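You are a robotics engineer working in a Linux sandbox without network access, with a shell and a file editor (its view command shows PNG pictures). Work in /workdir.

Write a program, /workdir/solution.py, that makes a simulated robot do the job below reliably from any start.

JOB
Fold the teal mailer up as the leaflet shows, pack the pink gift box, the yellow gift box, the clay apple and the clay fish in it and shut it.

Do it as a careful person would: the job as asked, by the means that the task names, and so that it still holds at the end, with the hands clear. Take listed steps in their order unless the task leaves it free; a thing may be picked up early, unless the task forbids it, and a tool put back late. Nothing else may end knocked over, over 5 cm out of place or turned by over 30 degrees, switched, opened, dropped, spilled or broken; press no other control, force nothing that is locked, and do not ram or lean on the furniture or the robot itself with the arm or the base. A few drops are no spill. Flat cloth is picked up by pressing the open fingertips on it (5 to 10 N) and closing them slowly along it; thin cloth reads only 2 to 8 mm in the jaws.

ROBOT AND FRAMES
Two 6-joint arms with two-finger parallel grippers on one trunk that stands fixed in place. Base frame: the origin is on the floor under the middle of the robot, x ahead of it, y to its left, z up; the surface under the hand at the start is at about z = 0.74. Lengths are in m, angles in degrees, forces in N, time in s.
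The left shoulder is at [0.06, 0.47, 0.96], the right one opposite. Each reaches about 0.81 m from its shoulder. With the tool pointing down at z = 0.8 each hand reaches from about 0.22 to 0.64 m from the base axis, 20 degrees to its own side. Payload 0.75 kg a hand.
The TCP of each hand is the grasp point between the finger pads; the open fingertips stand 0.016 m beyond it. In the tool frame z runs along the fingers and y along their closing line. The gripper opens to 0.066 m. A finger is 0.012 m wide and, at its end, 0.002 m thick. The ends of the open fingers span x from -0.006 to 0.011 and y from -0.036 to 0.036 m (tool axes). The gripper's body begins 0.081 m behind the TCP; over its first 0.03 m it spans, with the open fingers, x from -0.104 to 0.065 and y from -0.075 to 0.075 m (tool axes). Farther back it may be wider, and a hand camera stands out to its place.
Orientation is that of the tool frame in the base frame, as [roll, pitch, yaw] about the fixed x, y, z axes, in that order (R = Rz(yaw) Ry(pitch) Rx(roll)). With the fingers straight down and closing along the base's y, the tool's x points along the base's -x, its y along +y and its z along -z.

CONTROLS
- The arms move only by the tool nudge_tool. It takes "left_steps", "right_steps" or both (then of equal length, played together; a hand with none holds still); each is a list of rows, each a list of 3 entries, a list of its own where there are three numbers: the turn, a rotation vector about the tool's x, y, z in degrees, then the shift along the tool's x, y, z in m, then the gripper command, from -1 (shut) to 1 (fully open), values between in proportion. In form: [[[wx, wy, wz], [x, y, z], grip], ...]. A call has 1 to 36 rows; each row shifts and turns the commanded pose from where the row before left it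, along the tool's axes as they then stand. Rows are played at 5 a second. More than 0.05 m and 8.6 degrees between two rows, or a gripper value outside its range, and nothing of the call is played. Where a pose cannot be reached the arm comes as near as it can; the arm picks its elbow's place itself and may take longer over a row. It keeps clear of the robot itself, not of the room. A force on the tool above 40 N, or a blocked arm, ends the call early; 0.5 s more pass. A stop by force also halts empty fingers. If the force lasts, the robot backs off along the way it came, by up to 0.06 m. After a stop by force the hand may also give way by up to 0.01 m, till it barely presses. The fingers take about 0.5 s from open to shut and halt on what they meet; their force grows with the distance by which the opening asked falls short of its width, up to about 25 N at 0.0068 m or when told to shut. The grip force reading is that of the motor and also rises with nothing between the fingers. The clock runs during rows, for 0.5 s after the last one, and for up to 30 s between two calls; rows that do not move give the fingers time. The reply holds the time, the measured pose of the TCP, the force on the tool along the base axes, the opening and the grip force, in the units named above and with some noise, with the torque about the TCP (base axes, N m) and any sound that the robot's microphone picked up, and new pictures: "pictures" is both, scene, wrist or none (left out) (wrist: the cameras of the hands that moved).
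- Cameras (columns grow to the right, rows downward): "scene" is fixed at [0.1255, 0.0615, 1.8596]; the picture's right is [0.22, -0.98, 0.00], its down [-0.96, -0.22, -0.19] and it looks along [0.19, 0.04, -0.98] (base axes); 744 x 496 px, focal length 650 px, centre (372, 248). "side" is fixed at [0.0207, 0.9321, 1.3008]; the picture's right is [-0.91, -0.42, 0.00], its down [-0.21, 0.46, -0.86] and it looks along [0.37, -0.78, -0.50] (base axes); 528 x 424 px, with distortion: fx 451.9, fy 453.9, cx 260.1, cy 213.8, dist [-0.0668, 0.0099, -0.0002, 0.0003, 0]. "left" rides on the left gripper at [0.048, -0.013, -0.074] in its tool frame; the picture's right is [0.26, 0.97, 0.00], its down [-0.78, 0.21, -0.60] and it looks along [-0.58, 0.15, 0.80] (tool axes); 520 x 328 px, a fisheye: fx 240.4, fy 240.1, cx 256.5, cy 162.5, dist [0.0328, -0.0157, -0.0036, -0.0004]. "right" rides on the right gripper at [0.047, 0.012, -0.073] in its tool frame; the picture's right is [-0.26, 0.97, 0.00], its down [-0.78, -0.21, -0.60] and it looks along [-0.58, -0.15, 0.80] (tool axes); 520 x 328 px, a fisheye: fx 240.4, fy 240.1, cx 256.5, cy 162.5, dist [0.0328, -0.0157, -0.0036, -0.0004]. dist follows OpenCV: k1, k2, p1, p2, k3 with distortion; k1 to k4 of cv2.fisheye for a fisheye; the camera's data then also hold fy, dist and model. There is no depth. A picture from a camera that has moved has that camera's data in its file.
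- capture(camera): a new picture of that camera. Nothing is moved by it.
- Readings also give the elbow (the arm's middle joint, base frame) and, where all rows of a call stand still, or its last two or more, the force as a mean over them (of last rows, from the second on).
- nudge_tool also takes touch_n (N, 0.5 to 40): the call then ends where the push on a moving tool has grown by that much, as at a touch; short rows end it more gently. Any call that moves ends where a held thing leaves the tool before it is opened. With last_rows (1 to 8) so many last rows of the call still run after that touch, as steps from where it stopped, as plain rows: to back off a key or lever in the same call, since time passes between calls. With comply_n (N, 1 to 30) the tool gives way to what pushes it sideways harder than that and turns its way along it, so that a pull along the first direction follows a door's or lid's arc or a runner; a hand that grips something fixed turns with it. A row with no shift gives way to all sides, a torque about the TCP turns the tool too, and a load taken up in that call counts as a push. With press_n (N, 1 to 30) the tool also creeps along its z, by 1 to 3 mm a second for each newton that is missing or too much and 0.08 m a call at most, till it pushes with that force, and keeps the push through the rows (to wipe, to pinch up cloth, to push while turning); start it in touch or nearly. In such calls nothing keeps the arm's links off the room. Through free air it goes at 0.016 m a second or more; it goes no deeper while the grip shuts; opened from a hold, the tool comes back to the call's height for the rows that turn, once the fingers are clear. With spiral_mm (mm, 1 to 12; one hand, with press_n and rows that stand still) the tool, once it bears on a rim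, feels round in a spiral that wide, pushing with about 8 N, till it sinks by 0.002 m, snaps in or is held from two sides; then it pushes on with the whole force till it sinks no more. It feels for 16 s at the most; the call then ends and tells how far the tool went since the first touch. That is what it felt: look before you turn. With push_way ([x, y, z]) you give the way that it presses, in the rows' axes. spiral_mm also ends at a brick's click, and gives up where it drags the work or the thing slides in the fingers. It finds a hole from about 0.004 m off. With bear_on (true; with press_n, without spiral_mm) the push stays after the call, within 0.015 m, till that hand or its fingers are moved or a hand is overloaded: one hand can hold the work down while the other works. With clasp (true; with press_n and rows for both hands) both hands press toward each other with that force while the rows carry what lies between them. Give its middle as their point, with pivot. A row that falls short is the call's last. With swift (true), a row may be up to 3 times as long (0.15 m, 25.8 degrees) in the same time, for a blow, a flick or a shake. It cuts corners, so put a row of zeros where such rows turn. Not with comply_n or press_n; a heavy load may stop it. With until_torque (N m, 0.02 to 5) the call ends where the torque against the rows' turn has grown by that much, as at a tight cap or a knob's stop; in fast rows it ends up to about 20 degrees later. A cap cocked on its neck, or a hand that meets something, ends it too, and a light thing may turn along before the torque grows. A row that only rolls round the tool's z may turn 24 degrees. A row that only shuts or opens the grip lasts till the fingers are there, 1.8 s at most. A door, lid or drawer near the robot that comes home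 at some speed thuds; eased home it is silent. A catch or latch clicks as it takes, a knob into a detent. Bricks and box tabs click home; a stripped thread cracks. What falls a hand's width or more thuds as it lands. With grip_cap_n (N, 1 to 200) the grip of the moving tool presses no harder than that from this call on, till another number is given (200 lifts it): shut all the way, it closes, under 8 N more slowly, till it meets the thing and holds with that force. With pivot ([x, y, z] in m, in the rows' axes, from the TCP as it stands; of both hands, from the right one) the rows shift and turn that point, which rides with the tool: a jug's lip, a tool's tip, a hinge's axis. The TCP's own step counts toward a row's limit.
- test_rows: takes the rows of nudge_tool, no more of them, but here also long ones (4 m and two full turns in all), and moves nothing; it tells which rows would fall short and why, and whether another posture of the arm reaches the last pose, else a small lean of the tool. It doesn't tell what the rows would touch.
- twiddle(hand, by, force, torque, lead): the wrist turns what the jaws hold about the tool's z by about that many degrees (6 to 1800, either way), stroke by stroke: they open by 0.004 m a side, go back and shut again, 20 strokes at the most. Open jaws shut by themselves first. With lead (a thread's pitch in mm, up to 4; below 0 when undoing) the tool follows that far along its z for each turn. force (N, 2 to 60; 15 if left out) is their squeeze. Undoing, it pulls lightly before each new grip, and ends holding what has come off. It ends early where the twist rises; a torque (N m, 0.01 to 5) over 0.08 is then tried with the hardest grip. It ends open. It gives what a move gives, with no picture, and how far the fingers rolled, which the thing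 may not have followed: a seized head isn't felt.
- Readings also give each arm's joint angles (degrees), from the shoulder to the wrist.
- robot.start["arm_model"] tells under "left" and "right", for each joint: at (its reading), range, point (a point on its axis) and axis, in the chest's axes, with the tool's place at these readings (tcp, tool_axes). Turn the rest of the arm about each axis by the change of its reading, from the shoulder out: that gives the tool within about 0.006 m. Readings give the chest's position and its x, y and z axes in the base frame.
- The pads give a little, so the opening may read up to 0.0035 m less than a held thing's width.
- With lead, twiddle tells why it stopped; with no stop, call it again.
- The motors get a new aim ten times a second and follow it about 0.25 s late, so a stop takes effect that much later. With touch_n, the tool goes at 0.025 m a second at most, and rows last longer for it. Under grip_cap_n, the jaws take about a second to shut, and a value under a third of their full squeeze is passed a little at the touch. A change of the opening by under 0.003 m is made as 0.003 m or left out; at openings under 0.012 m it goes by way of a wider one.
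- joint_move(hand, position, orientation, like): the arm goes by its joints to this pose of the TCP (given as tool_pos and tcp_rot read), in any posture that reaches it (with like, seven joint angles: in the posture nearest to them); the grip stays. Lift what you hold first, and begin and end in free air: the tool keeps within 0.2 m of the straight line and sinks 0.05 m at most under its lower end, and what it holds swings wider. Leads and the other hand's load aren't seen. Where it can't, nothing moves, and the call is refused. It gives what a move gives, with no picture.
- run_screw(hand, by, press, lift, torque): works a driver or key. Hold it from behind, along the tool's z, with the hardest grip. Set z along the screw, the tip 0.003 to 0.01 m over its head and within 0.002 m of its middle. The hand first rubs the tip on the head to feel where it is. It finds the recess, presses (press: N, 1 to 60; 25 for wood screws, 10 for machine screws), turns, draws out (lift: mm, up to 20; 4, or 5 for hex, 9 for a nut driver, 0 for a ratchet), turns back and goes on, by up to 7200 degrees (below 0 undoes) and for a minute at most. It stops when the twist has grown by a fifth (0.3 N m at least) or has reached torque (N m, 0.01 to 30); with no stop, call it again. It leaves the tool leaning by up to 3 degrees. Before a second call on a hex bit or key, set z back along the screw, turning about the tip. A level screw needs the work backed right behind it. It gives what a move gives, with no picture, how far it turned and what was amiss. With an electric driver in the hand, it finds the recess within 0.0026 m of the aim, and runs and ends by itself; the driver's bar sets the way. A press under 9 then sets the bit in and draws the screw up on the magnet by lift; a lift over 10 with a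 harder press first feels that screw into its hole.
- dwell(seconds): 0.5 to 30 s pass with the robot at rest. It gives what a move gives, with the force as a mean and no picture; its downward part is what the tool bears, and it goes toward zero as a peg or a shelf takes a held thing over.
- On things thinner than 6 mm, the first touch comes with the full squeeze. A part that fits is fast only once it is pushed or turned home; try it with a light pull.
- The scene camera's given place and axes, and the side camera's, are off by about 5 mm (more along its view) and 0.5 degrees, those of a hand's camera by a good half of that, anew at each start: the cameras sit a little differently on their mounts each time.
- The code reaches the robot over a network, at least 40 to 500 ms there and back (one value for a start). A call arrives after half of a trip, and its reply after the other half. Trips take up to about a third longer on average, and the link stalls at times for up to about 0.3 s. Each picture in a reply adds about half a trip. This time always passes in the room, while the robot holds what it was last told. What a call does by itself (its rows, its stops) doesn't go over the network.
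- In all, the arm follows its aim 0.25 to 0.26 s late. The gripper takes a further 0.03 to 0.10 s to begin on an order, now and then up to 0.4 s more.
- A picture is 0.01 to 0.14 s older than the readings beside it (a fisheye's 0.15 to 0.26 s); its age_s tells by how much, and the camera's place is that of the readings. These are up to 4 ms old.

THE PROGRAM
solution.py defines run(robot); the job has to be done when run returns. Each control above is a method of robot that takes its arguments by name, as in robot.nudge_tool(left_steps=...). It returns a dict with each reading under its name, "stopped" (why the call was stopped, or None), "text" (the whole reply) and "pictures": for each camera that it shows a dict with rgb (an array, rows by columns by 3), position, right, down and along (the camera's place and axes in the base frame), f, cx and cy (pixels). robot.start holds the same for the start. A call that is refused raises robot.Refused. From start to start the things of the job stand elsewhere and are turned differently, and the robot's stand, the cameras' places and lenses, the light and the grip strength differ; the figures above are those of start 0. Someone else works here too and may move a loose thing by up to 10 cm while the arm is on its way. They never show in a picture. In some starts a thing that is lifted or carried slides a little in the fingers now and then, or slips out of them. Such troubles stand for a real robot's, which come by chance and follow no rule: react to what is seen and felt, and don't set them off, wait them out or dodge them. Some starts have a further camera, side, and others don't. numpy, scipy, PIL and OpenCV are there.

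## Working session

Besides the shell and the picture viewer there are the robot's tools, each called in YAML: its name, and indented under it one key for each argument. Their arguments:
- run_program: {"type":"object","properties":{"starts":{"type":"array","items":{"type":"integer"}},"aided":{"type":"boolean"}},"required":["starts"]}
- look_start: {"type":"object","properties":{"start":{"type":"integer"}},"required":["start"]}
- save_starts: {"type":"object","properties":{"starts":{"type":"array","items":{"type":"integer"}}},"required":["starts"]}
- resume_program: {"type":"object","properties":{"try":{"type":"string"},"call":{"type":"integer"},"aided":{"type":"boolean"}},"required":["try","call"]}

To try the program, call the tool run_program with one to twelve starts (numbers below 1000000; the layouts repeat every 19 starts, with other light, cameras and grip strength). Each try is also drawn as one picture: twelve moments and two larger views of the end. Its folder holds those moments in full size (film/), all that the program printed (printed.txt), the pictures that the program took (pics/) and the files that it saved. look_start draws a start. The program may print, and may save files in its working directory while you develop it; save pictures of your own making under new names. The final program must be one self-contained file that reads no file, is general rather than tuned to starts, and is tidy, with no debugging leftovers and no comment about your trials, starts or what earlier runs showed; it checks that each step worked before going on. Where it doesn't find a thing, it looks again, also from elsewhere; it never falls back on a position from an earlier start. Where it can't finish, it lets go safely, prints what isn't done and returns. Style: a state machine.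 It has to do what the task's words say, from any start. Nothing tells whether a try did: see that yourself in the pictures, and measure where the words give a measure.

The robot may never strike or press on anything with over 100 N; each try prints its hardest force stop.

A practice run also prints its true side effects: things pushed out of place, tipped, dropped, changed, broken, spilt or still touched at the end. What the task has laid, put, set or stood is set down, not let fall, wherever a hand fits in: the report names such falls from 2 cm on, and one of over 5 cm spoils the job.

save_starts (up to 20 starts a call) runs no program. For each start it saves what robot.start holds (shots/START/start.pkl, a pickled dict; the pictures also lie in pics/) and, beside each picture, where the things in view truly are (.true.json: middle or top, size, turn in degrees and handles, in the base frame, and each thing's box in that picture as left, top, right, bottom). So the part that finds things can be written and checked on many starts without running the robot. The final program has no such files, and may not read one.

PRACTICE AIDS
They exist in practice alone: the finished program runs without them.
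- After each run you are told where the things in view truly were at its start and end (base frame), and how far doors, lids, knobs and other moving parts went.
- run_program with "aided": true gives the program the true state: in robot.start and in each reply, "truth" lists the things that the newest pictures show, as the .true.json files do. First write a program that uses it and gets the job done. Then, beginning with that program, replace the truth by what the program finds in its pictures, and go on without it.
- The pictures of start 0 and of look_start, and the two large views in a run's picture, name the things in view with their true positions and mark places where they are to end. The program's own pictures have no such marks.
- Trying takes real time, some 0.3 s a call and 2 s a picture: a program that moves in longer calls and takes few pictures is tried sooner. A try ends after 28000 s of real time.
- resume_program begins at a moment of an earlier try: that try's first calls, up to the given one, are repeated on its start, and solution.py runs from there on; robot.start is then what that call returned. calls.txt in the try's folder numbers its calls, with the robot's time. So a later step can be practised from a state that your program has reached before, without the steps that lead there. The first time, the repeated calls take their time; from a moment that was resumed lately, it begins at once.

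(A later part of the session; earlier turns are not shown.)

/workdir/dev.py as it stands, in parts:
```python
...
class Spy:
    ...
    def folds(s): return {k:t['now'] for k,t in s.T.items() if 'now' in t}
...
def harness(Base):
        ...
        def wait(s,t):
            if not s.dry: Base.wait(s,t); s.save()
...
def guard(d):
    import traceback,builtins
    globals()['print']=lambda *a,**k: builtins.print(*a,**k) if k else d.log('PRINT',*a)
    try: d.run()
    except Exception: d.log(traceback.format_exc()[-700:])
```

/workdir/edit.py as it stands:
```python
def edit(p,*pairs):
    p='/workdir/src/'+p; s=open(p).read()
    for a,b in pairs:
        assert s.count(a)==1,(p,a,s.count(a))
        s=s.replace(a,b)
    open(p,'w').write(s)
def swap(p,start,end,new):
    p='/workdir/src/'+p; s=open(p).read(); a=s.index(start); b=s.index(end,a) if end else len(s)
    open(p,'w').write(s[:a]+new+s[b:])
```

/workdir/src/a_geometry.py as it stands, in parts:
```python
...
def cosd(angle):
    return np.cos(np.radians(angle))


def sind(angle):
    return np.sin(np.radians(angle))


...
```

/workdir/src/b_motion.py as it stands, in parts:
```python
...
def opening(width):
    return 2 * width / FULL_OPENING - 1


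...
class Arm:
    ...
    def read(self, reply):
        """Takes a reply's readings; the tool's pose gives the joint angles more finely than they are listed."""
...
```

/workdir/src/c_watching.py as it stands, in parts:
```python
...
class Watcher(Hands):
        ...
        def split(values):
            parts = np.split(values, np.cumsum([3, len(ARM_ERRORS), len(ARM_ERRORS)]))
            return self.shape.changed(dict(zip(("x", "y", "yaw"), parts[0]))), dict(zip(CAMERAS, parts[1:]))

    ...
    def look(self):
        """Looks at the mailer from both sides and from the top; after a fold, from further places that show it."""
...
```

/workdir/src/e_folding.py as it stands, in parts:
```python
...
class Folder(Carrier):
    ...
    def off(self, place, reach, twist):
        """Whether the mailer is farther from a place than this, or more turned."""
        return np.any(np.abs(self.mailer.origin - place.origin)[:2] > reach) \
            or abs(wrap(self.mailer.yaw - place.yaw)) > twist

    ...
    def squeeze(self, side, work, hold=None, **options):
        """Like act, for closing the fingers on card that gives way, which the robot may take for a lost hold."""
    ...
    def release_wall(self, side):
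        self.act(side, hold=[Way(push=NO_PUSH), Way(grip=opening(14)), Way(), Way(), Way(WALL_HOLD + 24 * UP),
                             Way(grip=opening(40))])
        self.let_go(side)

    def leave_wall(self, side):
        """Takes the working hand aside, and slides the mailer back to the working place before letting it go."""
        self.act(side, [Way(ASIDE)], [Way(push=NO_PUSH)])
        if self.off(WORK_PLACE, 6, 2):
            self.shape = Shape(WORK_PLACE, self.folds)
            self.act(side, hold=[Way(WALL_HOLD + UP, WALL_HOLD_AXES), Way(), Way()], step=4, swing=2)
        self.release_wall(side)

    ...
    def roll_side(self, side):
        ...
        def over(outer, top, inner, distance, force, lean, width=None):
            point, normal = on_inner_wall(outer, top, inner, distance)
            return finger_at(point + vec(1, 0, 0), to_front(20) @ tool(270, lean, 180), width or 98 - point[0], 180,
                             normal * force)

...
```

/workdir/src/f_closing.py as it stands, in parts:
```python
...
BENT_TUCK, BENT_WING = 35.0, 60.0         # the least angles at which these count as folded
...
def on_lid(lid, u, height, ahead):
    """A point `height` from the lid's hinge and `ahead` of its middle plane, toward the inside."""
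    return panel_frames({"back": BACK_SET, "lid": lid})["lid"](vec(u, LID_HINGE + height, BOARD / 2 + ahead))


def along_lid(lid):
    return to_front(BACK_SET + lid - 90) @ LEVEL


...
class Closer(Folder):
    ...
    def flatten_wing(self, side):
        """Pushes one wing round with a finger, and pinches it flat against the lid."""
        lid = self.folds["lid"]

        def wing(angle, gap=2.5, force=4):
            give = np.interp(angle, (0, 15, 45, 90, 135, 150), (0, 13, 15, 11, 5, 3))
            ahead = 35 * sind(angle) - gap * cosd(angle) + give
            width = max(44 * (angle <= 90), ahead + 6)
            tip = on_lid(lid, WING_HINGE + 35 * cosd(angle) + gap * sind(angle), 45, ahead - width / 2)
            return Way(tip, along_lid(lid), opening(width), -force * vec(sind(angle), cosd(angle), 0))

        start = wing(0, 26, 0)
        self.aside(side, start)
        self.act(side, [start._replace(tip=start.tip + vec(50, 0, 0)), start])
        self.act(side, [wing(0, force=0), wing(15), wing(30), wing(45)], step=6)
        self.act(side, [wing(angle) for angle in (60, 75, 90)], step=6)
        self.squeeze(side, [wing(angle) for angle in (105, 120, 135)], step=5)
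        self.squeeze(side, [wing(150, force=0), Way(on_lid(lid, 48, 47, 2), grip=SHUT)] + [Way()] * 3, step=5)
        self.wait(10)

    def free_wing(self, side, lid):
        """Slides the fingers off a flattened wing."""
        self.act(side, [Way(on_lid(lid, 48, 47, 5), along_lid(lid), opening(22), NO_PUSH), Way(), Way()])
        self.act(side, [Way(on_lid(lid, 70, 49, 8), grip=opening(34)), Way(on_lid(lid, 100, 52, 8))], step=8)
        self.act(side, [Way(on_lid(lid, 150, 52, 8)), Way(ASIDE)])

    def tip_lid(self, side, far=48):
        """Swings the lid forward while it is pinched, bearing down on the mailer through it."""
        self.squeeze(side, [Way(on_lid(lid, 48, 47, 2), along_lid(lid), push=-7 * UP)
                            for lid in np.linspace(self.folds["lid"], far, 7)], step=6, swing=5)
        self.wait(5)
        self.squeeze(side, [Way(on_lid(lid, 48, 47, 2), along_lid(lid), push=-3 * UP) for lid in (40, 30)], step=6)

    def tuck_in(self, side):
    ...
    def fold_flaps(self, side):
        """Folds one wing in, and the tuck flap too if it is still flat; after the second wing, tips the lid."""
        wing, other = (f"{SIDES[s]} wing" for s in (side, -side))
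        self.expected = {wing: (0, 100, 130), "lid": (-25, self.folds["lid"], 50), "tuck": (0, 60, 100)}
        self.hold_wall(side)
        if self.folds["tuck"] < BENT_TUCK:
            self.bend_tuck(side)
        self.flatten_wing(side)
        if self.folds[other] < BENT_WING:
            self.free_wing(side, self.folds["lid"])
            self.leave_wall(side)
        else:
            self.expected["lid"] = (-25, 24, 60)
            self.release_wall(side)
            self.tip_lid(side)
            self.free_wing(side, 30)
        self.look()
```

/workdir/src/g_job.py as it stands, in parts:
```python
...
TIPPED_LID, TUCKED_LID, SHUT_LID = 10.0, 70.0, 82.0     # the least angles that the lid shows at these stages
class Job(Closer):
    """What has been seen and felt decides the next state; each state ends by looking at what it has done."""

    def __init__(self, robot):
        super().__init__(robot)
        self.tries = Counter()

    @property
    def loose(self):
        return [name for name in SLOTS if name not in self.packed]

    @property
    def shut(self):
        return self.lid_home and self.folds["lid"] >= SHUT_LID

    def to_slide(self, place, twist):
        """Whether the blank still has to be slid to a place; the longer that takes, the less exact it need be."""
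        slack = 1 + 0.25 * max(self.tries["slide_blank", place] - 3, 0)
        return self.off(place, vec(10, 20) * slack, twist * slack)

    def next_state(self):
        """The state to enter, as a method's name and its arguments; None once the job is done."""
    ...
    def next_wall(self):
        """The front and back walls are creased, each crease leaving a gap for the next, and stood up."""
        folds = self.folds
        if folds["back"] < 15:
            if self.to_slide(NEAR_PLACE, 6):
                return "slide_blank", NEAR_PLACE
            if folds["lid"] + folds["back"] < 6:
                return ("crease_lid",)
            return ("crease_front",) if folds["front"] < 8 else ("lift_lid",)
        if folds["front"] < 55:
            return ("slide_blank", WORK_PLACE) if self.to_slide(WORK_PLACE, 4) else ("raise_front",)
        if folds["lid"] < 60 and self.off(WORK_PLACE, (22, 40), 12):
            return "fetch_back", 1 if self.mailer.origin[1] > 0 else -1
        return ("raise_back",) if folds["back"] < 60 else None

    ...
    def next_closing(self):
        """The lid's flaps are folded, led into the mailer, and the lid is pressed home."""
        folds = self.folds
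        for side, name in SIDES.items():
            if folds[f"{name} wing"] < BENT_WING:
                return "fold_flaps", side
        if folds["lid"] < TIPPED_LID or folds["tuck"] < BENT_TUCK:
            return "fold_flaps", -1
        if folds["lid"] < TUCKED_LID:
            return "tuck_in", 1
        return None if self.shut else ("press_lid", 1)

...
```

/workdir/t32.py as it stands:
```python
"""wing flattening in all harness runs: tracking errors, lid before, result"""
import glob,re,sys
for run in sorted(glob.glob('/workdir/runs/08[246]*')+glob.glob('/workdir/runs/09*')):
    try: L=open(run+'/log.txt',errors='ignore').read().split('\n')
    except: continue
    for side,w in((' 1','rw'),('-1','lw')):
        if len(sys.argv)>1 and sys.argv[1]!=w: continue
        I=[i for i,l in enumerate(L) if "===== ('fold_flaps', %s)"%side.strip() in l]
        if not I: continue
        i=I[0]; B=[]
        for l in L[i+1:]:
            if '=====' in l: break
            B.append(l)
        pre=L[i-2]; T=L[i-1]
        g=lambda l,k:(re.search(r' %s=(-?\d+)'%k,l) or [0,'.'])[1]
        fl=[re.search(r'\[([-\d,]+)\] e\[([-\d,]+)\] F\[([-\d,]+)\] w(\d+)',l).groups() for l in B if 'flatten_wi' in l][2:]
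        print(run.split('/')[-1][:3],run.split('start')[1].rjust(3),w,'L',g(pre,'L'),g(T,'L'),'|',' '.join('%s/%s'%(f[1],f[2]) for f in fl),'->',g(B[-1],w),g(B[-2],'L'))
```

```bash
cd /workdir && python3 t32.py rw; for s in 262 264; do grep -A1 "LOOK" runs/091_start$s/log.txt | grep -v "^--" | sed -n '/open_lid/,$p' | cut -c1-200 | head -8; done
```

```text
082   0 rw L -6 . | -2,-4,-4/0,5,-4 -1,-1,-2/2,1,-2 2,4,0/3,-2,0 4,0,-4/4,-4,0 -> 103 -7
082  10 rw L -5 . | -3,-1,-2/0,6,-3 -1,0,-1/4,-1,0 2,6,2/1,1,-1 6,4,-3/3,-1,0 -> 103 -4
082   3 rw L -5 . | -1,-1,0/1,4,-2 0,1,-1/4,-2,-1 4,8,1/2,0,-2 5,3,-1/3,2,-2 -> 103 -3
082   6 rw L . . | -2,-2,-2/1,4,-4 -1,-1,0/1,6,-3 1,5,2/1,1,0 5,4,-1/2,0,0 -> 103 -4
082   7 rw L -3 . | -2,-2,-2/2,5,-4 -1,1,0/2,2,-1 2,6,3/2,-2,1 5,4,0/3,1,-1 -> 103 -5
082   8 rw L -2 . | -1,-3,-5/-1,6,-5 0,-1,-2/3,0,0 2,3,0/1,0,-1 6,2,-3/3,-2,-1 -> 103 -5
084  11 rw L -2 . | -2,-5,-4/1,3,-2 -2,-2,-2/0,7,-3 3,3,0/2,-3,1 7,3,-3/2,3,-3 -> 103 -4
084  12 rw L -2 . | -1,-3,-2/3,2,-1 -2,0,1/2,0,-1 3,5,2/2,-1,0 5,2,-2/4,-5,-1 -> 103 -4
084  14 rw L -2 . | -1,-2,-2/2,2,-1 -1,0,-2/2,2,-2 3,5,1/4,-5,2 5,3,-3/4,1,0 -> 103 -4
084  15 rw L -4 . | -2,-3,-2/2,3,-2 -1,0,0/1,4,-2 2,4,1/2,-2,-1 6,3,-3/5,0,-1 -> 103 -6
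084  16 rw L -5 . | 0,0,-6/0,6,-4 0,0,-3/0,3,-3 2,5,-1/4,-5,0 5,3,-5/3,-2,0 -> 103 -7
084  17 rw L -4 . | -2,-1,-3/0,3,-4 -1,0,-1/1,0,-1 2,5,1/1,-1,-2 6,5,-1/4,-5,-1 -> 103 -6
084  18 rw L -2 . | -1,-1,-2/1,5,-4 -1,-1,-1/1,1,-2 3,5,-1/1,-2,0 6,4,-4/1,4,-3 -> 103 -5
084   5 rw L -2 . | -1,-1,-3/1,1,-2 0,1,0/2,2,-1 3,7,3/3,-3,-1 6,6,-1/3,-2,-1 -> 103 -2
084   9 rw L -2 . | -1,-2,-1/2,3,-2 -1,-1,0/1,5,-3 3,4,4/2,-2,1 4,2,-1/3,-3,-1 -> 103 -5
086  21 rw L -4 . | -1,-2,-3/2,2,-3 -1,1,-1/1,2,-1 3,5,1/2,-3,0 7,5,-2/3,-1,0 -> 103 -6
086  22 rw L . . | -3,-3,-2/1,2,-2 -2,0,1/2,1,-1 0,4,3/1,-1,-1 3,1,-1/1,5,-3 -> 103 -2
086  23 rw L . . | -2,-1,-2/0,4,-3 1,-1,0/2,1,-1 2,5,2/1,0,-1 7,5,-1/3,-1,0 -> 103 -3
086  24 rw L -2 . | -2,-3,-2/1,4,-2 0,0,-2/2,0,-1 4,5,0/2,1,-2 8,5,-2/5,0,-1 -> 103 .
086  25 rw L -5 . | -2,-3,-3/1,4,-4 -1,-1,-1/2,0,-1 4,5,2/1,-2,1 5,4,-1/2,1,-2 -> 103 -6
086  26 rw L -2 . | -1,-3,-3/2,-1,0 -2,1,0/0,4,-3 3,7,1/1,-1,0 6,3,-2/3,1,-1 -> 103 -5
086  27 rw L . . | -2,-2,0/1,4,-2 -1,0,1/4,-2,0 3,4,3/4,-4,1 6,4,0/5,0,-1 -> 103 -4
086  28 rw L -3 . | -1,-1,-3/1,7,-6 -2,1,-1/0,6,-3 3,6,2/0,2,-2 4,2,-1/6,-7,1 -> 103 -4
086  29 rw L -2 . | -2,-4,-3/0,2,-2 -1,-1,0/3,0,-2 2,4,2/3,-4,2 5,3,-2/4,-4,1 -> 103 -3
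086  30 rw L . . | -1,-3,-3/1,3,-3 0,-2,-2/3,2,-3 4,3,0/2,-4,0 7,3,-3/4,3,-2 -> 103 -3
091 201 rw L . . | 0,-3,-1/3,-2,-1 -1,1,-1/1,1,-2 3,6,1/3,-4,0 6,3,-2/4,-2,1 -> 103 -3
091 220 rw L . . | -3,-4,-4/3,-1,-1 -3,-2,-1/0,3,-2 1,2,-1/3,-3,-1 5,0,-3/5,-3,-2 -> 103 -2
091 242 rw L -4 . | -2,-3,-3/2,0,-2 -2,0,-3/2,1,-2 2,4,-1/3,-5,0 6,4,-4/3,0,-1 -> 103 -5
091 247 rw L . . | -1,-4,-3/2,-1,-1 0,-2,-1/4,-1,0 2,3,-1/3,-2,0 7,3,-4/4,1,-1 -> 103 -2
091 255 rw L -3 . | -1,-2,-3/0,1,-2 -2,-1,-2/0,1,-2 3,4,-1/3,-4,1 7,5,-5/4,-2,-1 -> 103 -6
091 262 rw L 3 . | -1,-2,-1/1,4,-1 -1,-3,-1/2,0,-2 1,2,-1/1,-1,-1 5,2,-4/5,-7,0 -> 103 .
091 263 rw L . . | -2,-1,-2/-1,6,-4 -2,0,1/2,3,-2 2,5,3/0,0,-1 5,3,-1/3,-2,0 -> 103 -4
091 264 rw L . . | -2,-2,-2/1,3,-2 -1,0,-1/0,5,-3 4,6,2/4,-3,0 6,6,-1/2,3,-1 -> 103 .
091 273 rw L . . | -1,-2,-2/2,4,-4 0,-1,0/2,3,-2 4,7,3/1,2,-2 6,4,-1/2,2,-2 -> 103 -2
302 LOOK open_lid:360 392 0 -90.0 K=87 F=91 lbe=90 lfe=90 li=90 lo=90 lt=90 L=-5 rbe=95 rfe=84 rw=9 T=2 mis0.00 
      TRUE M[390, -1, 741] y-90 t0 lbe=90 lfe=90 li=89 lo=90 lt=90 lw=-1 rbe=85 rfe=86 rw=8 t=879
328 LOOK bend_side:276 392 2 -90.1 K=88 F=91 lbe=90 lfe=90 li=90 lo=90 lt=90 L=-5 rbe=95 rfe=84 ri=7 ro=41 rt=60 rw=10 T=3 mis0.01 
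      TRUE M[391, 1, 741] y-90 t0 lbe=90 lfe=90 li=89 lo=90 lt=90 lw=-1 rbe=84 rfe=86 ri=2 ro=41 rt=65 rw=8 t=959
361 LOOK seat_tabs:323 391 3 -90.7 K=88 F=91 lbe=90 lfe=90 li=90 lo=90 lt=90 L=-3 rbe=90 rfe=90 ri=90 ro=90 rt=90 rw=10 T=3 mis0.00 
      TRUE M[390, 3, 741] y-91 t0 lbe=90 lfe=90 li=89 lo=90 lt=90 lw=-1 rbe=90 rfe=90 ri=89 ro=90 rt=91 rw=8 t=1051
382 LOOK pack:165 391 4 -90.7 K=86 F=91 lbe=90 lfe=90 li=90 lo=90 lt=90 rbe=90 rfe=90 ri=90 ro=90 rt=90 rw=11 T=3 mis0.01 
      TRUE M[390, 3, 741] y-91 t0 lfe=90 li=89 lo=90 lt=90 lw=-1 rfe=90 ri=89 ro=90 rt=91 rw=8 t=1104
333 LOOK open_lid:360 394 -1 -88.8 K=88 F=91 lbe=90 lfe=90 li=90 lo=90 lt=90 L=-5 rbe=88 rfe=83 rw=8 mis0.01 
      TRUE M[389, -3, 741] y-89 t0 lbe=90 lfe=90 li=90 lo=90 lt=89 lw=-1 rbe=85 rfe=85 rw=9 t=946
359 LOOK bend_side:276 395 -0 -88.2 K=88 F=91 lbe=90 lfe=90 li=90 lo=90 lt=90 L=-4 rbe=88 rfe=83 ri=4 ro=40 rt=62 rw=8 mis0.01 
      TRUE M[390, -2, 741] y-88 t0 lbe=90 lfe=90 li=90 lo=90 lt=89 lw=-1 rbe=84 rfe=85 ri=2 ro=39 rt=64 rw=9 t=1024
396 LOOK seat_tabs:323 393 2 -88.4 K=88 F=91 lbe=90 lfe=90 li=90 lo=90 lt=90 L=-2 rbe=90 rfe=90 ri=90 ro=90 rt=90 rw=8 mis0.01 
      TRUE M[388, 0, 741] y-88 t0 lbe=90 lfe=90 li=90 lo=90 lt=89 lw=-1 rbe=90 rfe=90 ri=90 ro=90 rt=90 rw=9 t=1122
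417 LOOK pack:165 394 2 -88.1 K=87 F=91 lbe=90 lfe=90 li=90 lo=90 lt=90 rbe=90 rfe=90 ri=90 ro=90 rt=90 rw=9 mis0.01 
      TRUE M[389, 1, 741] y-88 t0 lfe=90 li=90 lo=90 lt=89 lw=-1 rfe=90 ri=90 ro=90 rt=90 rw=9 t=1177
```

```bash
cd /workdir && grep -h "flatten_wi:69" runs/08[246]*/log.txt runs/09*/log.txt | grep -o " w[0-9]*" | sort | uniq -c; grep -B6 -A12 "PRINT fold_side" runs/091_start220/log.txt | cut -c1-240
cat > solution.py <<'P'
import sys; sys.path.insert(0,'/workdir')
from dev import *
def run(robot):
    d=harness(Job)(robot,('091_start264',526)); side=-1; lid=d.folds['lid']
    def wing(angle, gap=2.5, force=4):
        give = np.interp(angle, (0, 15, 45, 90, 135, 150), (0, 13, 15, 11, 5, 3))
        ahead = 35 * sind(angle) - gap * cosd(angle) + give
        width = max(44 * (angle <= 90), ahead + 6)
        tip = on_lid(lid, WING_HINGE + 35 * cosd(angle) + gap * sind(angle), 45, ahead - width / 2)
        return Way(tip, along_lid(lid), opening(width), -force * vec(sind(angle), cosd(angle), 0))
    d.snap='left scene'
    d.act(side, [wing(0, force=0), wing(15), wing(30), wing(45)], step=6)
    for a in (52,60,68,75,90): d.act(side,[wing(a)],step=6)
P
```

```text
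      2  w2
      9  w5
     25  w6
      2  w7
344 hold_wall:107 L[-48,-61,8] e[-2,-2,-1] F[4,3,22] w2  
345 roll_side:291 R[242,-20,130] e[2,0,0] F[-1,1,-3] w44  
346 roll_side:292 R[167,0,52] e[3,1,2] F[4,-3,1] w44  
347 roll_side:293 R[99,0,60] e[6,1,-4] F[1,0,0] w41  
348 roll_side:295 R[82,1,59] e[-3,4,19] F[8,-11,23] w27  
349 roll_side:296 R[78,7,60] e[0,0,0] F[-2,2,1] w34 ['stopped in row 5 (right hand): the force on the tool passed its limit at 40 N (the readings are from after the stop); the commanded pose is now the measured one'] STOPPED
PRINT fold_side was interrupted: stopped in row 5 (right hand): the force on the tool passed its limit at 40 N (the readings are from after the stop); the commanded pose is now the measured one
RECOVER
350 withdraw:115 R[399,-77,60] e[-1,0,0] F[5,8,-2] w48 L[331,50,8] e[0,0,0] F[-1,1,-3] w16  
351 withdraw:121 R[372,-81,128] e[-1,-2,3] F[0,0,-1] w48  
352 withdraw:121 R[372,-81,128] e[-1,-2,3] F[2,4,-1] w48  
353 withdraw:121 L[332,63,80] e[0,-1,3] F[3,-6,-2] w16  
354 withdraw:121 L[332,64,128] e[0,0,3] F[0,0,-1] w16  
356 recover:126 R[233,84,153] e[-2,-1,3] F[-2,7,0] w66 L[-233,84,151] e[2,-1,1] F[0,0,-1] w65  
361 recover:126 R[242,-28,181] e[2,2,1] F[0,2,-1] w66 L[-240,-28,183] e[0,2,3] F[-1,0,-1] w65  
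364 LOOK recover:126 390 20 -90.1 K=90 F=92 lbe=90 lfe=90 li=90 lo=90 lt=90 L=-3 rbe=93 rfe=87 ri=16 ro=48 rt=52 rw=8 mis0.00 
      TRUE M[391, 21, 741] y-90 t0 lbe=90 lfe=90 li=94 lo=90 lt=86 lw=-1 ri=2 ro=47 rt=65 rw=7 t=910
364 ===== ('fold_side', 1) t=910
365 hold_wall:102 L[-240,-21,130] e[0,-1,0] F[1,2,-2] w59  
```

resume_program:
  try: "091_start264"
  call: 526
  aided: true

```text
start 264: the program ran to its end; ended at 1504 s after 18 calls; force stops 0; side effects: mailer front is still touched; mailer right dust is still touched; picture: runs/092_start264/film.png
truly, at the start (base frame, m): teal mailer middle [0.34, 0.082, 0.741], turned -110.0 degrees; pink gift box middle [0.295, -0.238, 0.749], turned 57.0 degrees; teal mailer inside top [0.344, 0.081, 0.743], turned -110.0 degrees; yellow gift box middle [0.418, -0.233, 0.749], turned -142.0 degrees; clay apple middle [0.287, 0.298, 0.749], turned 106.0 degrees; clay fish middle [0.47, 0.326, 0.75], turned -51.0 degrees; teal mailer left inner wall middle [0.406, 0.258, 0.741], turned to 0.0 degrees (shut 90.0, open 0.0); teal mailer left wall top middle [0.394, 0.228, 0.741], turned to 0.0 degrees (shut 90.0, open 0.0); teal mailer left outer wall middle [0.383, 0.197, 0.741], turned to -0.0 degrees (shut 90.0, open 0.0); teal mailer left back ear middle [0.462, 0.16, 0.741], turned to 0.0 degrees (shut 90.0, open 0.0); teal mailer left front ear middle [0.299, 0.221, 0.741], turned to -0.0 degrees (shut 90.0, open 0.0); teal mailer left lid wing middle [0.542, 0.118, 0.741], turned to 0.0 degrees (shut 90.0, open 0.0); teal mailer back wall middle [0.423, 0.051, 0.741], turned to -0.0 degrees (shut 90.0, open 0.0); mailer leaflet middle [0.699, 0.394, 0.873], turned -89.0 degrees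; teal mailer right wall top middle [0.286, -0.064, 0.741], turned to 0.0 degrees (shut 90.0, open 0.0); teal mailer right outer wall middle [0.297, -0.033, 0.741], turned to -0.0 degrees (shut 90.0, open 0.0)
truly, at the end (base frame, m): teal mailer middle [0.392, 0.005, 0.741], turned -87.0 degrees; pink gift box middle [0.419, -0.022, 0.752], turned -177.0 degrees; teal mailer inside top [0.396, 0.005, 0.743], turned -87.0 degrees; yellow gift box middle [0.375, -0.024, 0.752], turned 4.0 degrees; clay apple middle [0.415, 0.043, 0.752], turned -5.0 degrees; clay fish middle [0.37, 0.039, 0.753], turned -86.0 degrees; teal mailer left lid wing middle [0.438, 0.107, 0.86], turned to 36.1 degrees (shut 90.0, open 0.0); teal mailer right front ear middle [0.364, -0.087, 0.77], turned to 89.5 degrees (shut 90.0, open 0.0); teal mailer front wall middle [0.333, 0.001, 0.771], turned to 89.8 degrees (shut 90.0, open 0.0); teal mailer left wall top middle [0.387, 0.095, 0.801], turned to 89.3 degrees (shut 90.0, open 0.0); teal mailer right inner wall middle [0.396, -0.082, 0.772], turned to 89.5 degrees (shut 90.0, open 0.0); teal mailer right outer wall middle [0.397, -0.089, 0.771], turned to 89.5 degrees (shut 90.0, open 0.0); teal mailer left back ear middle [0.42, 0.096, 0.77], turned to 89.5 degrees (shut 90.0, open 0.0); teal mailer right wall top middle [0.396, -0.086, 0.801], turned to 89.8 degrees (shut 90.0, open 0.0); teal mailer left outer wall middle [0.386, 0.098, 0.771], turned to 89.5 degrees (shut 90.0, open 0.0); teal mailer left inner wall middle [0.387, 0.091, 0.772], turned to 90.0 degrees (shut 90.0, open 0.0)
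truly, parts that move: teal mailer left inner wall turns from 90 (shut) to 0 (open) degrees: 0 at the start, 0 to 110.6 on the way, 90 at the end; teal mailer left wall top turns from 90 (shut) to 0 (open) degrees: 0 at the start, 0 to 100.4 on the way, 89.3 at the end; teal mailer left outer wall turns from 90 (shut) to 0 (open) degrees: -0 at the start, -0.1 to 90 on the way, 89.5 at the end; teal mailer left back ear turns from 90 (shut) to 0 (open) degrees: 0 at the start, -5.5 to 146.5 on the way, 89.5 at the end; teal mailer left front ear turns from 90 (shut) to 0 (open) degrees: -0 at the start, -0 to 145.7 on the way, 89.5 at the end; teal mailer left lid wing turns from 90 (shut) to 0 (open) degrees: 0 at the start, -7 to 69.3 on the way, 36.1 at the end; teal mailer back wall turns from 90 (shut) to 0 (open) degrees: -0 at the start, -0.4 to 89.8 on the way, 89.5 at the end; teal mailer right wall top turns from 90 (shut) to 0 (open) degrees: 0 at the start, 0 to 112 on the way, 89.8 at the end
```

```bash
cd /workdir && cut -c1-230 runs/092_start264/log.txt; ls runs/092_start264/pics | tail -14; cat pv
```

```text
527 run:12 L[-106,44,107] e[3,-4,0] F[0,1,-1] w43 | M[391,5,742] y-87 t0 F=90 lbe=90 li=90 lo=90 lt=89 lw=63 rfe=90 ri=90 ro=90 rt=90  
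530 run:13 L[-101,40,107] e[4,-6,1] F[-1,4,-2] w47 | M[391,5,742] y-87 t0 F=90 lbe=90 li=90 lo=90 lt=89 lw=69 rfe=90 ri=90 ro=90 rt=90  
533 run:13 L[-94,35,108] e[8,-10,1] F[0,-2,0] w50 | M[391,5,741] y-87 t0 F=90 lbe=90 li=90 lo=90 lt=89 lw=36 rfe=90 ri=90 ro=90 rt=90  
536 run:13 L[-90,36,109] e[8,-9,2] F[0,0,0] w50 | M[391,5,741] y-87 t0 F=90 lbe=90 li=90 lo=90 lt=89 lw=36 rfe=90 ri=90 ro=90 rt=90  
539 run:13 L[-86,37,108] e[8,-7,1] F[0,1,0] w52 | M[391,5,741] y-87 t0 F=90 lbe=90 li=90 lo=90 lt=89 lw=36 rfe=90 ri=90 ro=90 rt=90  
542 run:13 L[-79,39,107] e[5,-5,1] F[-1,-3,0] w52 | M[392,5,741] y-87 t0 F=90 lbe=90 li=90 lo=90 lt=89 lw=36 rfe=90 ri=90 ro=90 rt=90  
598_scene.json
598_scene.png
600_left.json
600_left.png
601_scene.json
601_scene.png
603_left.json
603_left.png
604_scene.json
604_scene.png
606_left.json
606_left.png
607_scene.json
607_scene.png
#!/bin/bash
# pv cam cols scale [run] [from] [to]
r=$(ls -d /workdir/runs/${4:-}* | tail -1)
cd $r/pics; python3 /workdir/sheet.py /workdir/view/$1.png $2 $3 $(ls *_$1.png | sed -n "${5:-2},${6:-\$}p")
```

```bash
cd /workdir && ls runs/092_start264/pics/*_left.png && ./pv left 3 0.9 092 1 6
```

```text
runs/092_start264/pics/591_left.png
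runs/092_start264/pics/594_left.png
runs/092_start264/pics/597_left.png
runs/092_start264/pics/600_left.png
runs/092_start264/pics/603_left.png
runs/092_start264/pics/606_left.png
```

View /workdir/view/left.png

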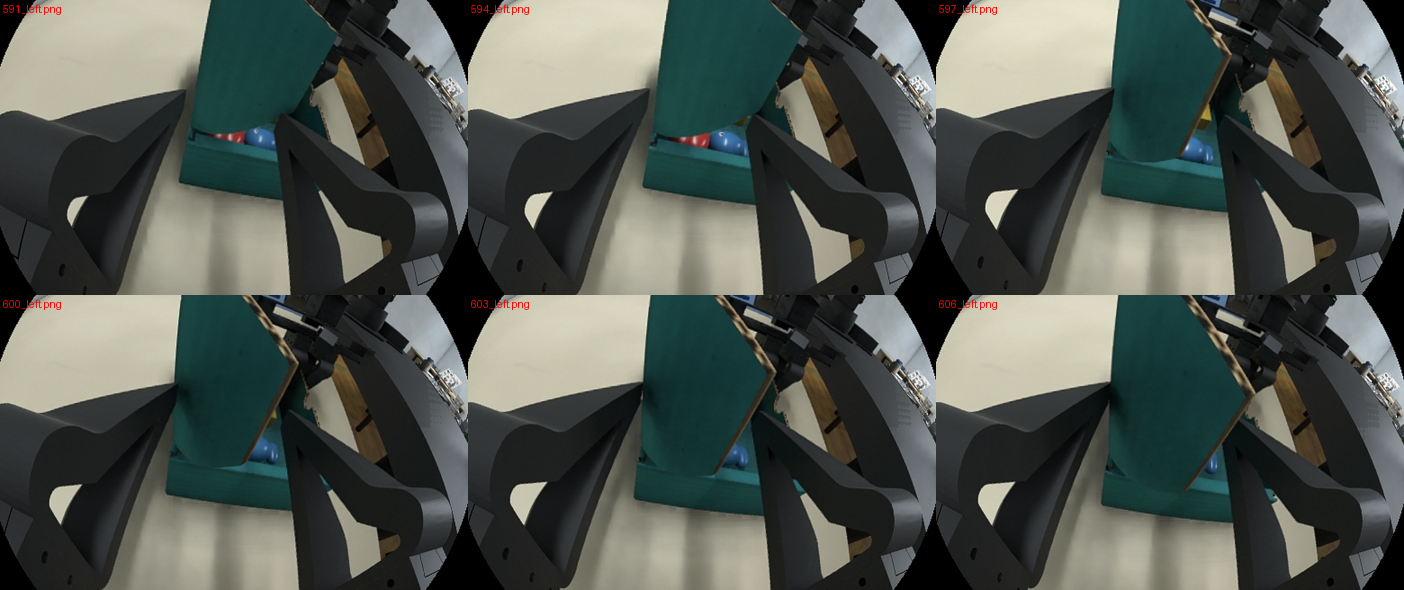

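```bash
cd /workdir
cat > t33.py <<'P'
"""spread of the tracking error, force and opening per move tag over harness runs; lists outliers"""
import glob,re,sys,collections,numpy as np
D=collections.defaultdict(list)
for pat in sys.argv[2:]:
  for run in sorted(glob.glob('/workdir/runs/%s*'%pat)):
    try: L=open(run+'/log.txt',errors='ignore').read().split('\n')
    except: continue
    st=''
    for l in L:
        if '=====' in l: st=l.split('=====')[1].split(' t=')[0]; seen=collections.Counter()
        w=l.split()
        if len(w)>2 and re.match(sys.argv[1],w[1]):
            fn=w[1].split(':')[0]; seen[fn]+=1
            for m in re.finditer(r'([RL])\[([-\d,]+)\] e\[([-\d,]+)\] F\[([-\d,]+)\] w(\d+)',l):
                D[fn,seen[fn],m[1]].append((run.split('/')[-1],[int(x) for g in m.groups()[1:] for x in g.split(',')]))
for k,v in sorted(D.items()):
    a=np.array([x for _,x in v]); med=np.median(a,0)
    print(*k,len(v),'p',med[:3].astype(int).tolist(),'e',*['%d..%d'%(a[:,i].min(),a[:,i].max()) for i in(3,4,5)],'F',*['%d..%d'%(a[:,i].min(),a[:,i].max()) for i in(6,7,8)],'w %d..%d'%(a[:,9].min(),a[:,9].max()),*[r+str(x[3:6]) for r,x in v if np.abs(x[3:6]-med[3:6]).max()>6])
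P
python3 t33.py roll_side 082 084 086 091
```

```text
roll_side 1 L 34 p [-241, -20, 130] e -4..3 -3..3 -3..4 F -2..4 -2..5 -4..2 w 44..47
roll_side 1 R 35 p [241, -19, 129] e -1..3 -1..2 -3..2 F -4..1 -1..6 -4..1 w 44..46
roll_side 2 L 34 p [-166, -1, 49] e -5..2 -4..3 -3..2 F -4..3 -4..3 -3..0 w 44..47
roll_side 2 R 35 p [166, 0, 50] e 0..6 -1..5 -2..2 F -2..4 -4..2 -3..1 w 44..46
roll_side 3 L 34 p [-98, 0, 62] e -7..-2 -2..4 -4..1 F -7..3 -3..4 0..3 w 39..42
roll_side 3 R 35 p [98, -1, 61] e 2..6 -1..4 -5..-1 F -2..5 -4..3 -2..2 w 39..41
roll_side 4 L 34 p [-91, 0, 37] e -10..-2 -2..6 -6..9 F -1..7 -2..3 -1..10 w 28..30 091_start220[-2, 5, 9]
roll_side 4 R 35 p [90, 1, 38] e -3..8 1..7 -4..19 F -7..8 -11..3 -1..23 w 27..30 091_start220[-3, 4, 19]
roll_side 5 L 34 p [-80, -2, 11] e -3..4 -6..5 -4..5 F -3..6 -1..4 -4..1 w 34..38 086_start29[0, -6, -2]
roll_side 5 R 35 p [79, -1, 12] e -3..1 -2..5 -2..5 F -6..2 -2..3 -2..1 w 34..37
```

```bash
cd /workdir && grep -h -A1 "roll_side:293" runs/08[246]*/log.txt runs/091*/log.txt | grep -v "^--" | grep " R\[" | awk '{printf "%s %s %s %s  ", $3,$4,$5,$6; if (NR%2==0) print ""}' | sort | head -50
```

```text
R[100,0,61] e[6,1,-3] F[1,0,0] w39  R[92,2,38] e[8,5,-1] F[-3,1,3] w30  
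R[95,-3,61] e[2,-1,-3] F[-1,1,1] w39  R[90,-1,36] e[5,2,-3] F[-4,0,2] w30  
R[96,-1,62] e[3,1,-3] F[2,0,-2] w39  R[91,2,39] e[6,5,0] F[-1,0,0] w30  
R[96,-1,63] e[3,0,-2] F[4,-3,0] w41  R[90,1,37] e[5,3,-2] F[-2,0,0] w28  
R[96,1,61] e[3,2,-3] F[-2,2,-1] w39  R[91,2,37] e[6,4,-2] F[-3,0,1] w28  
R[97,-1,61] e[4,1,-3] F[2,-2,1] w39  R[90,0,36] e[5,2,-3] F[-1,-2,2] w28  
R[97,-1,61] e[4,1,-4] F[3,-2,-1] w39  R[89,2,38] e[4,5,-2] F[-2,-1,1] w29  
R[97,-1,62] e[4,0,-2] F[2,-2,0] w39  R[90,2,38] e[6,4,-1] F[0,-1,0] w28  
R[97,0,62] e[3,1,-2] F[2,-1,0] w39  R[90,1,37] e[5,4,-2] F[-5,3,2] w28  
R[97,1,61] e[4,2,-3] F[-2,3,0] w39  R[89,3,39] e[5,5,0] F[-7,2,4] w28  
R[97,1,62] e[4,2,-2] F[0,1,1] w39  R[90,2,39] e[5,5,0] F[-4,2,3] w28  
R[98,-1,62] e[5,0,-2] F[3,-3,0] w41  R[91,1,38] e[7,3,-2] F[1,-2,2] w30  
R[98,0,59] e[5,1,-5] F[0,0,0] w39  R[91,1,37] e[6,3,-3] F[-2,1,2] w28  
R[98,0,61] e[5,1,-3] F[0,1,-1] w39  R[90,1,38] e[6,3,-1] F[-3,1,2] w28  
R[98,0,62] e[5,1,-2] F[-1,0,0] w39  R[89,1,38] e[5,4,-2] F[-3,0,2] w28  
R[98,0,63] e[5,1,-1] F[2,0,2] w39  R[90,2,39] e[5,4,0] F[-5,2,2] w28  
R[98,1,64] e[5,2,-1] F[4,-2,0] w39  R[91,3,40] e[6,6,1] F[-6,2,3] w30  
R[99,-1,61] e[6,1,-3] F[3,-2,0] w41  R[91,2,37] e[7,4,-2] F[-2,-1,0] w28  
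R[99,0,60] e[6,1,-4] F[1,0,0] w41  R[82,1,59] e[-3,4,19] F[8,-11,23] w27  
R[99,2,61] e[6,4,-3] F[1,0,1] w41  R[92,5,39] e[7,7,0] F[-1,-1,2] w30  
```

```bash
cd /workdir && grep -E "CAL|LOOK|TRUE|roll_side" runs/091_start220/log.txt | sed -n '1p;/fold_ears/,$p' | cut -c1-215 | head -36; cat t27.py
```

```text
26 CAL good 0.99 [335.3  17.  740. ] -90.1 M[336, 18, 741] y-90 t0  [-1.4, 2.5, 4.5, 0.3, -0.0, 0.0, -0.9, -0.3, 0.5, 1.1, 1.6, 1.2, 3.2, 1.2, 0.6] [0.2, -1.3, -0.1, 0.1, 0.0, 0.0, 0.3, -0.1, 0.1, -0.1, -0.9, -1.1, 
204 LOOK fold_ears:232 389 -2 -90.0 K=75 F=85 lfe=-2 L=16 rbe=93 rfe=87 rw=8 mis0.00 
      TRUE M[390, 0, 742] y-90 t0 lbe=-1 lfe=-1 rbe=88 rfe=86 rw=8 t=490
228 LOOK fold_ears:232 390 -3 -89.6 K=76 F=85 lbe=91 lfe=96 L=15 rbe=93 rfe=87 rw=8 mis0.00 
      TRUE M[391, -1, 741] y-89 t0 lbe=86 lfe=86 rbe=88 rfe=86 rw=8 t=566
254 LOOK bend_side:276 390 -2 -89.7 K=80 F=86 lbe=91 lfe=96 li=11 lo=38 lt=55 L=16 rbe=93 rfe=87 rw=9 mis0.00 
      TRUE M[392, -1, 741] y-89 t0 lbe=76 lfe=86 li=9 lo=39 lt=56 rbe=88 rfe=86 rw=8 t=636
265 roll_side:291 L[-241,-20,130] e[-1,0,0] F[0,0,-2] w44  
266 roll_side:292 L[-166,0,49] e[-2,1,-1] F[1,1,0] w44  
267 roll_side:293 L[-98,-1,61] e[-5,1,-3] F[0,1,2] w41  
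268 roll_side:295 L[-87,3,48] e[-2,5,9] F[3,1,10] w30  
269 roll_side:296 L[-82,-5,7] e[-2,-2,-3] F[2,1,-1] w35  
291 LOOK seat_tabs:323 390 -2 -89.4 K=88 F=91 lbe=90 lfe=90 li=90 lo=90 lt=90 L=15 rbe=93 rfe=87 rw=9 T=2 mis0.00 
      TRUE M[391, -1, 741] y-89 t0 lbe=90 lfe=90 li=94 lo=90 lt=86 lw=-1 rbe=88 rfe=86 rw=8 t=726
312 LOOK open_lid:360 392 -2 -89.5 K=87 F=91 lbe=90 lfe=90 li=90 lo=90 lt=90 L=-3 rbe=93 rfe=87 rw=9 mis0.00 
      TRUE M[393, -1, 741] y-89 t0 lbe=90 lfe=90 li=94 lo=90 lt=86 lw=-1 rbe=88 rfe=86 rw=8 t=780
338 LOOK bend_side:276 391 1 -89.6 K=87 F=91 lbe=90 lfe=90 li=90 lo=90 lt=90 L=-4 rbe=93 rfe=87 ri=3 ro=40 rt=64 rw=10 mis0.00 
      TRUE M[392, 2, 741] y-89 t0 lbe=90 lfe=90 li=94 lo=90 lt=86 lw=-1 rbe=84 rfe=86 ri=2 ro=40 rt=64 rw=8 t=850
345 roll_side:291 R[242,-20,130] e[2,0,0] F[-1,1,-3] w44  
346 roll_side:292 R[167,0,52] e[3,1,2] F[4,-3,1] w44  
347 roll_side:293 R[99,0,60] e[6,1,-4] F[1,0,0] w41  
348 roll_side:295 R[82,1,59] e[-3,4,19] F[8,-11,23] w27  
349 roll_side:296 R[78,7,60] e[0,0,0] F[-2,2,1] w34 ['stopped in row 5 (right hand): the force on the tool passed its limit at 40 N (the readings are from after the stop); the commanded pose is now the measured one'
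364 LOOK recover:126 390 20 -90.1 K=90 F=92 lbe=90 lfe=90 li=90 lo=90 lt=90 L=-3 rbe=93 rfe=87 ri=16 ro=48 rt=52 rw=8 mis0.00 
      TRUE M[391, 21, 741] y-90 t0 lbe=90 lfe=90 li=94 lo=90 lt=86 lw=-1 ri=2 ro=47 rt=65 rw=7 t=910
371 roll_side:291 R[239,-20,130] e[-1,0,0] F[-1,1,-2] w45  
372 roll_side:292 R[164,0,48] e[1,1,-2] F[-2,2,-2] w45  
373 roll_side:293 R[97,0,62] e[3,1,-2] F[2,-1,0] w39  
374 roll_side:295 R[90,1,37] e[5,4,-2] F[-5,3,2] w28  
375 roll_side:296 R[77,-2,12] e[-3,1,2] F[-2,1,0] w37  
398 LOOK seat_tabs:323 393 1 -89.8 K=89 F=91 lbe=90 lfe=90 li=90 lo=90 lt=90 L=-2 rbe=90 rfe=90 ri=90 ro=90 rt=90 rw=8 mis0.00 
      TRUE M[394, 3, 741] y-89 t0 lbe=90 lfe=90 li=94 lo=90 lt=86 lw=-1 rbe=90 rfe=90 ri=86 ro=90 rt=95 rw=6 t=992
416 LOOK recover:126 393 2 -89.7 K=88 F=91 lbe=90 lfe=90 li=90 lo=90 lt=90 rbe=90 rfe=90 ri=90 ro=90 rt=90 rw=8 mis0.00 
      TRUE M[394, 3, 741] y-89 t0 lfe=90 li=94 lo=90 lt=86 lw=-1 rfe=90 ri=86 ro=90 rt=95 rw=6 t=1022
439 LOOK pack:165 394 2 -89.6 K=88 F=91 lbe=90 lfe=90 li=90 lo=90 lt=90 rbe=90 rfe=90 ri=90 ro=90 rt=90 rw=8 mis0.01 
      TRUE M[394, 3, 741] y-89 t0 lfe=90 li=94 lo=90 lt=86 lw=-1 rfe=90 ri=86 ro=90 rt=95 rw=6 t=1071
"""per source line: mean and spread of the position error and the largest force, over the runs given"""
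import sys,re,glob,numpy as np,collections
D=collections.OrderedDict()
for pat in sys.argv[1:]:
  for f in sorted(glob.glob('/workdir/runs/%s*/log.txt'%pat)):
    last=None;k=0
    for l in open(f):
        w=l.split()
        if len(w)<3 or not w[0].isdigit() or ':' not in w[1]: continue
        k=k+1 if w[1]==last else 0; last=w[1]
        if 'STOPPED' in l: continue
        for h,p,e,F in re.findall(r'([RL])\[([^]]*)\] e\[([^]]*)\] F\[([^]]*)\]',l):
            D.setdefault((w[1],k),[]).append(eval(e)+(np.linalg.norm(eval(F)),))
for k,v in D.items():
    v=np.array(v)
    if len(v)>3 and (np.abs(v[:,:3]).max()>11 or v[:,3].max()>30): print(k[0],k[1],len(v),'e',v[:,:3].mean(0).round().astype(int),'sd',v[:,:3].std(0).round().astype(int),'max',np.abs(v[:,:3]).max(0).astype(int),'F%.0f/%.0f'%(v[:,3].mean(),v[:,3].max()))
A=np.vstack([v for k,v in D.items() if k[0].startswith(('hold_wall:10','hover'))]); print(A.mean(0).round(1),A.std(0).round(1))
```

```bash
cd /workdir && python3 - <<'P'
from edit import *
edit('e_folding.py',("width or 98 - point[0], 180,\n                             normal * force)","width or 102 - point[0],\n                             180, normal * force)"))
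edit('f_closing.py',
("""            give = np.interp(angle, (0, 15, 45, 90, 135, 150), (0, 13, 15, 11, 5, 3))
            ahead = 35 * sind(angle) - gap * cosd(angle) + give
            width = max(44 * (angle <= 90), ahead + 6)
            tip = on_lid(lid, WING_HINGE + 35 * cosd(angle) + gap * sind(angle), 45, ahead - width / 2)
""",
"""            lever = np.interp(angle, (15, 60), (35, 28))
            give = np.interp(angle, (0, 15, 45, 90, 135), (0, 12, 10, 5, 3))
            ahead = lever * sind(angle) - gap * cosd(angle) + give
            width = max(44 * (angle <= 90), ahead + 6)
            tip = on_lid(lid, WING_HINGE + lever * cosd(angle) + gap * sind(angle), 45, ahead - width / 2)
"""),
('''        """Pushes one wing round with a finger, and pinches it flat against the lid."""''',
 '''        """Pushes one wing round with a finger and pinches it flat; tells whether lid and wing are in the pinch."""'''),
("""+ [Way()] * 3, step=5)
        self.wait(10)
""","""+ [Way()] * 3, step=5)
        self.wait(10)
        return self.arms[side].width > BOARD + 0.7
"""),
('''    def tip_lid(self, side, far=48):
        """Swings the lid forward while it is pinched, bearing down on the mailer through it."""
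        self.squeeze(side, [Way(on_lid(lid, 48, 47, 2), along_lid(lid), push=-7 * UP)
                            for lid in np.linspace(self.folds["lid"], far, 7)], step=6, swing=5)
        self.wait(5)
        self.squeeze(side, [Way(on_lid(lid, 48, 47, 2), along_lid(lid), push=-3 * UP) for lid in (40, 30)], step=6)
''','''    def swing_lid(self, side, far, rest):
        """Swings the pinched lid, bearing down on the mailer through it, and lets it go where it will rest."""
        def pinch(lid, force):
            return Way(on_lid(lid, 48, 47, 2), along_lid(lid), push=-force * UP)

        self.squeeze(side, [pinch(lid, 7) for lid in np.linspace(self.folds["lid"], far, 7)], step=6, swing=5)
        self.wait(5)
        self.squeeze(side, [pinch(lid, 3) for lid in ((far + rest) / 2, rest)], step=6)
        self.free_wing(side, rest)

    def raise_lid(self, side):
        """Stands a tipped lid up again by a folded wing, so that a hand can get at the front wall."""
        self.expected = {"lid": (-25, 0, 50)}
        self.flatten_wing(side)
        self.swing_lid(side, -25, -5)
        self.look()
'''),
("""        self.flatten_wing(side)
        if self.folds[other] < BENT_WING:
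            self.free_wing(side, self.folds["lid"])
            self.leave_wall(side)
        else:
            self.expected["lid"] = (-25, 24, 60)
            self.release_wall(side)
            self.tip_lid(side)
            self.free_wing(side, 30)
""","""        if self.flatten_wing(side) and self.folds[other] >= BENT_WING:
            self.expected["lid"] = (-25, 24, 60)
            self.release_wall(side)
            self.swing_lid(side, 48, 30)
        else:
            self.free_wing(side, self.folds["lid"])
            self.leave_wall(side)
"""))
edit('g_job.py',
('''    @property
    def shut(self):''','''    @property
    def tipped(self):
        """Whether the lid leans so far forward that it keeps a hand from the front wall."""
        return not self.loose and self.folds["lid"] >= TIPPED_LID and self.folds["tuck"] >= BENT_TUCK

    @property
    def shut(self):'''),
('''        if folds["lid"] < 60 and self.off(''','''        if not self.tipped and self.off('''),
('''                return "fold_flaps", side
        if folds["lid"] < TIPPED_LID or folds["tuck"] < BENT_TUCK:
''','''                return ("raise_lid", -side) if self.tipped else ("fold_flaps", side)
        if not self.tipped:
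'''))
P
cat > solution.py <<'P'
import sys; sys.path.insert(0,'/workdir')
from dev import *
def run(robot):
    d=harness(Job)(robot,('091_start264',549)); guard(d)
P
./bk
```

```text
next run 93
```

resume_program:
  try: "091_start264"
  call: 549
  aided: true

```text
start 264: the program ran to its end; ended at 1775 s after 75 calls; force stops 0; side effects: none; picture: runs/093_start264/film.png
truly, at the start (base frame, m): teal mailer middle [0.34, 0.082, 0.741], turned -110.0 degrees; pink gift box middle [0.295, -0.238, 0.749], turned 57.0 degrees; teal mailer inside top [0.344, 0.081, 0.743], turned -110.0 degrees; yellow gift box middle [0.418, -0.233, 0.749], turned -142.0 degrees; clay apple middle [0.287, 0.298, 0.749], turned 106.0 degrees; clay fish middle [0.47, 0.326, 0.75], turned -51.0 degrees; teal mailer left inner wall middle [0.406, 0.258, 0.741], turned to 0.0 degrees (shut 90.0, open 0.0); teal mailer left wall top middle [0.394, 0.228, 0.741], turned to 0.0 degrees (shut 90.0, open 0.0); teal mailer left outer wall middle [0.383, 0.197, 0.741], turned to -0.0 degrees (shut 90.0, open 0.0); teal mailer left back ear middle [0.462, 0.16, 0.741], turned to 0.0 degrees (shut 90.0, open 0.0); teal mailer left front ear middle [0.299, 0.221, 0.741], turned to -0.0 degrees (shut 90.0, open 0.0); teal mailer left lid wing middle [0.542, 0.118, 0.741], turned to 0.0 degrees (shut 90.0, open 0.0); teal mailer back wall middle [0.423, 0.051, 0.741], turned to -0.0 degrees (shut 90.0, open 0.0); mailer leaflet middle [0.699, 0.394, 0.873], turned -89.0 degrees; teal mailer right wall top middle [0.286, -0.064, 0.741], turned to 0.0 degrees (shut 90.0, open 0.0); teal mailer right outer wall middle [0.297, -0.033, 0.741], turned to -0.0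 degrees (shut 90.0, open 0.0)
truly, at the end (base frame, m): teal mailer middle [0.412, 0.016, 0.741], turned -81.0 degrees; teal mailer left wall top middle [0.398, 0.105, 0.801], turned to 90.1 degrees (shut 90.0, open 0.0); teal mailer left outer wall middle [0.397, 0.108, 0.771], turned to 89.5 degrees (shut 90.0, open 0.0); teal mailer right wall top middle [0.427, -0.073, 0.801], turned to 89.8 degrees (shut 90.0, open 0.0); teal mailer left inner wall middle [0.398, 0.101, 0.771], turned to 89.2 degrees (shut 90.0, open 0.0); teal mailer left lid wing middle [0.4, 0.092, 0.777], turned to 103.2 degrees (shut 90.0, open 0.0); teal mailer right outer wall middle [0.428, -0.076, 0.771], turned to 89.5 degrees (shut 90.0, open 0.0); teal mailer right inner wall middle [0.426, -0.069, 0.772], turned to 89.5 degrees (shut 90.0, open 0.0); teal mailer right lid wing middle [0.425, -0.06, 0.777], turned to 103.2 degrees (shut 90.0, open 0.0); teal mailer lid middle [0.413, 0.016, 0.798], turned to 91.5 degrees (shut 90.0, open 0.0); teal mailer front wall middle [0.354, 0.006, 0.771], turned to 89.4 degrees (shut 90.0, open 0.0); teal mailer back wall middle [0.47, 0.026, 0.771], turned to 90.8 degrees (shut 90.0, open 0.0); mailer leaflet middle [0.699, 0.394, 0.873], turned -89.0 degrees
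truly, parts that move: teal mailer left inner wall turns from 90 (shut) to 0 (open) degrees: 0 at the start, 0 to 90 on the way, 89.2 at the end; teal mailer left wall top turns from 90 (shut) to 0 (open) degrees: 0 at the start, 0 to 90.9 on the way, 90.1 at the end; teal mailer left outer wall turns from 90 (shut) to 0 (open) degrees: -0 at the start, -0 to 89.6 on the way, 89.5 at the end; teal mailer left back ear turns from 90 (shut) to 0 (open) degrees: 0 at the start, 0 to 0 on the way, 0 at the end; teal mailer left front ear turns from 90 (shut) to 0 (open) degrees: -0 at the start, -0 to -0 on the way, -0 at the end; teal mailer left lid wing turns from 90 (shut) to 0 (open) degrees: 0 at the start, -1.2 to 172 on the way, 103.2 at the end; teal mailer back wall turns from 90 (shut) to 0 (open) degrees: -0 at the start, -0 to 91.3 on the way, 90.8 at the end; teal mailer right wall top turns from 90 (shut) to 0 (open) degrees: 0 at the start, 0 to 89.8 on the way, 89.8 at the end
```

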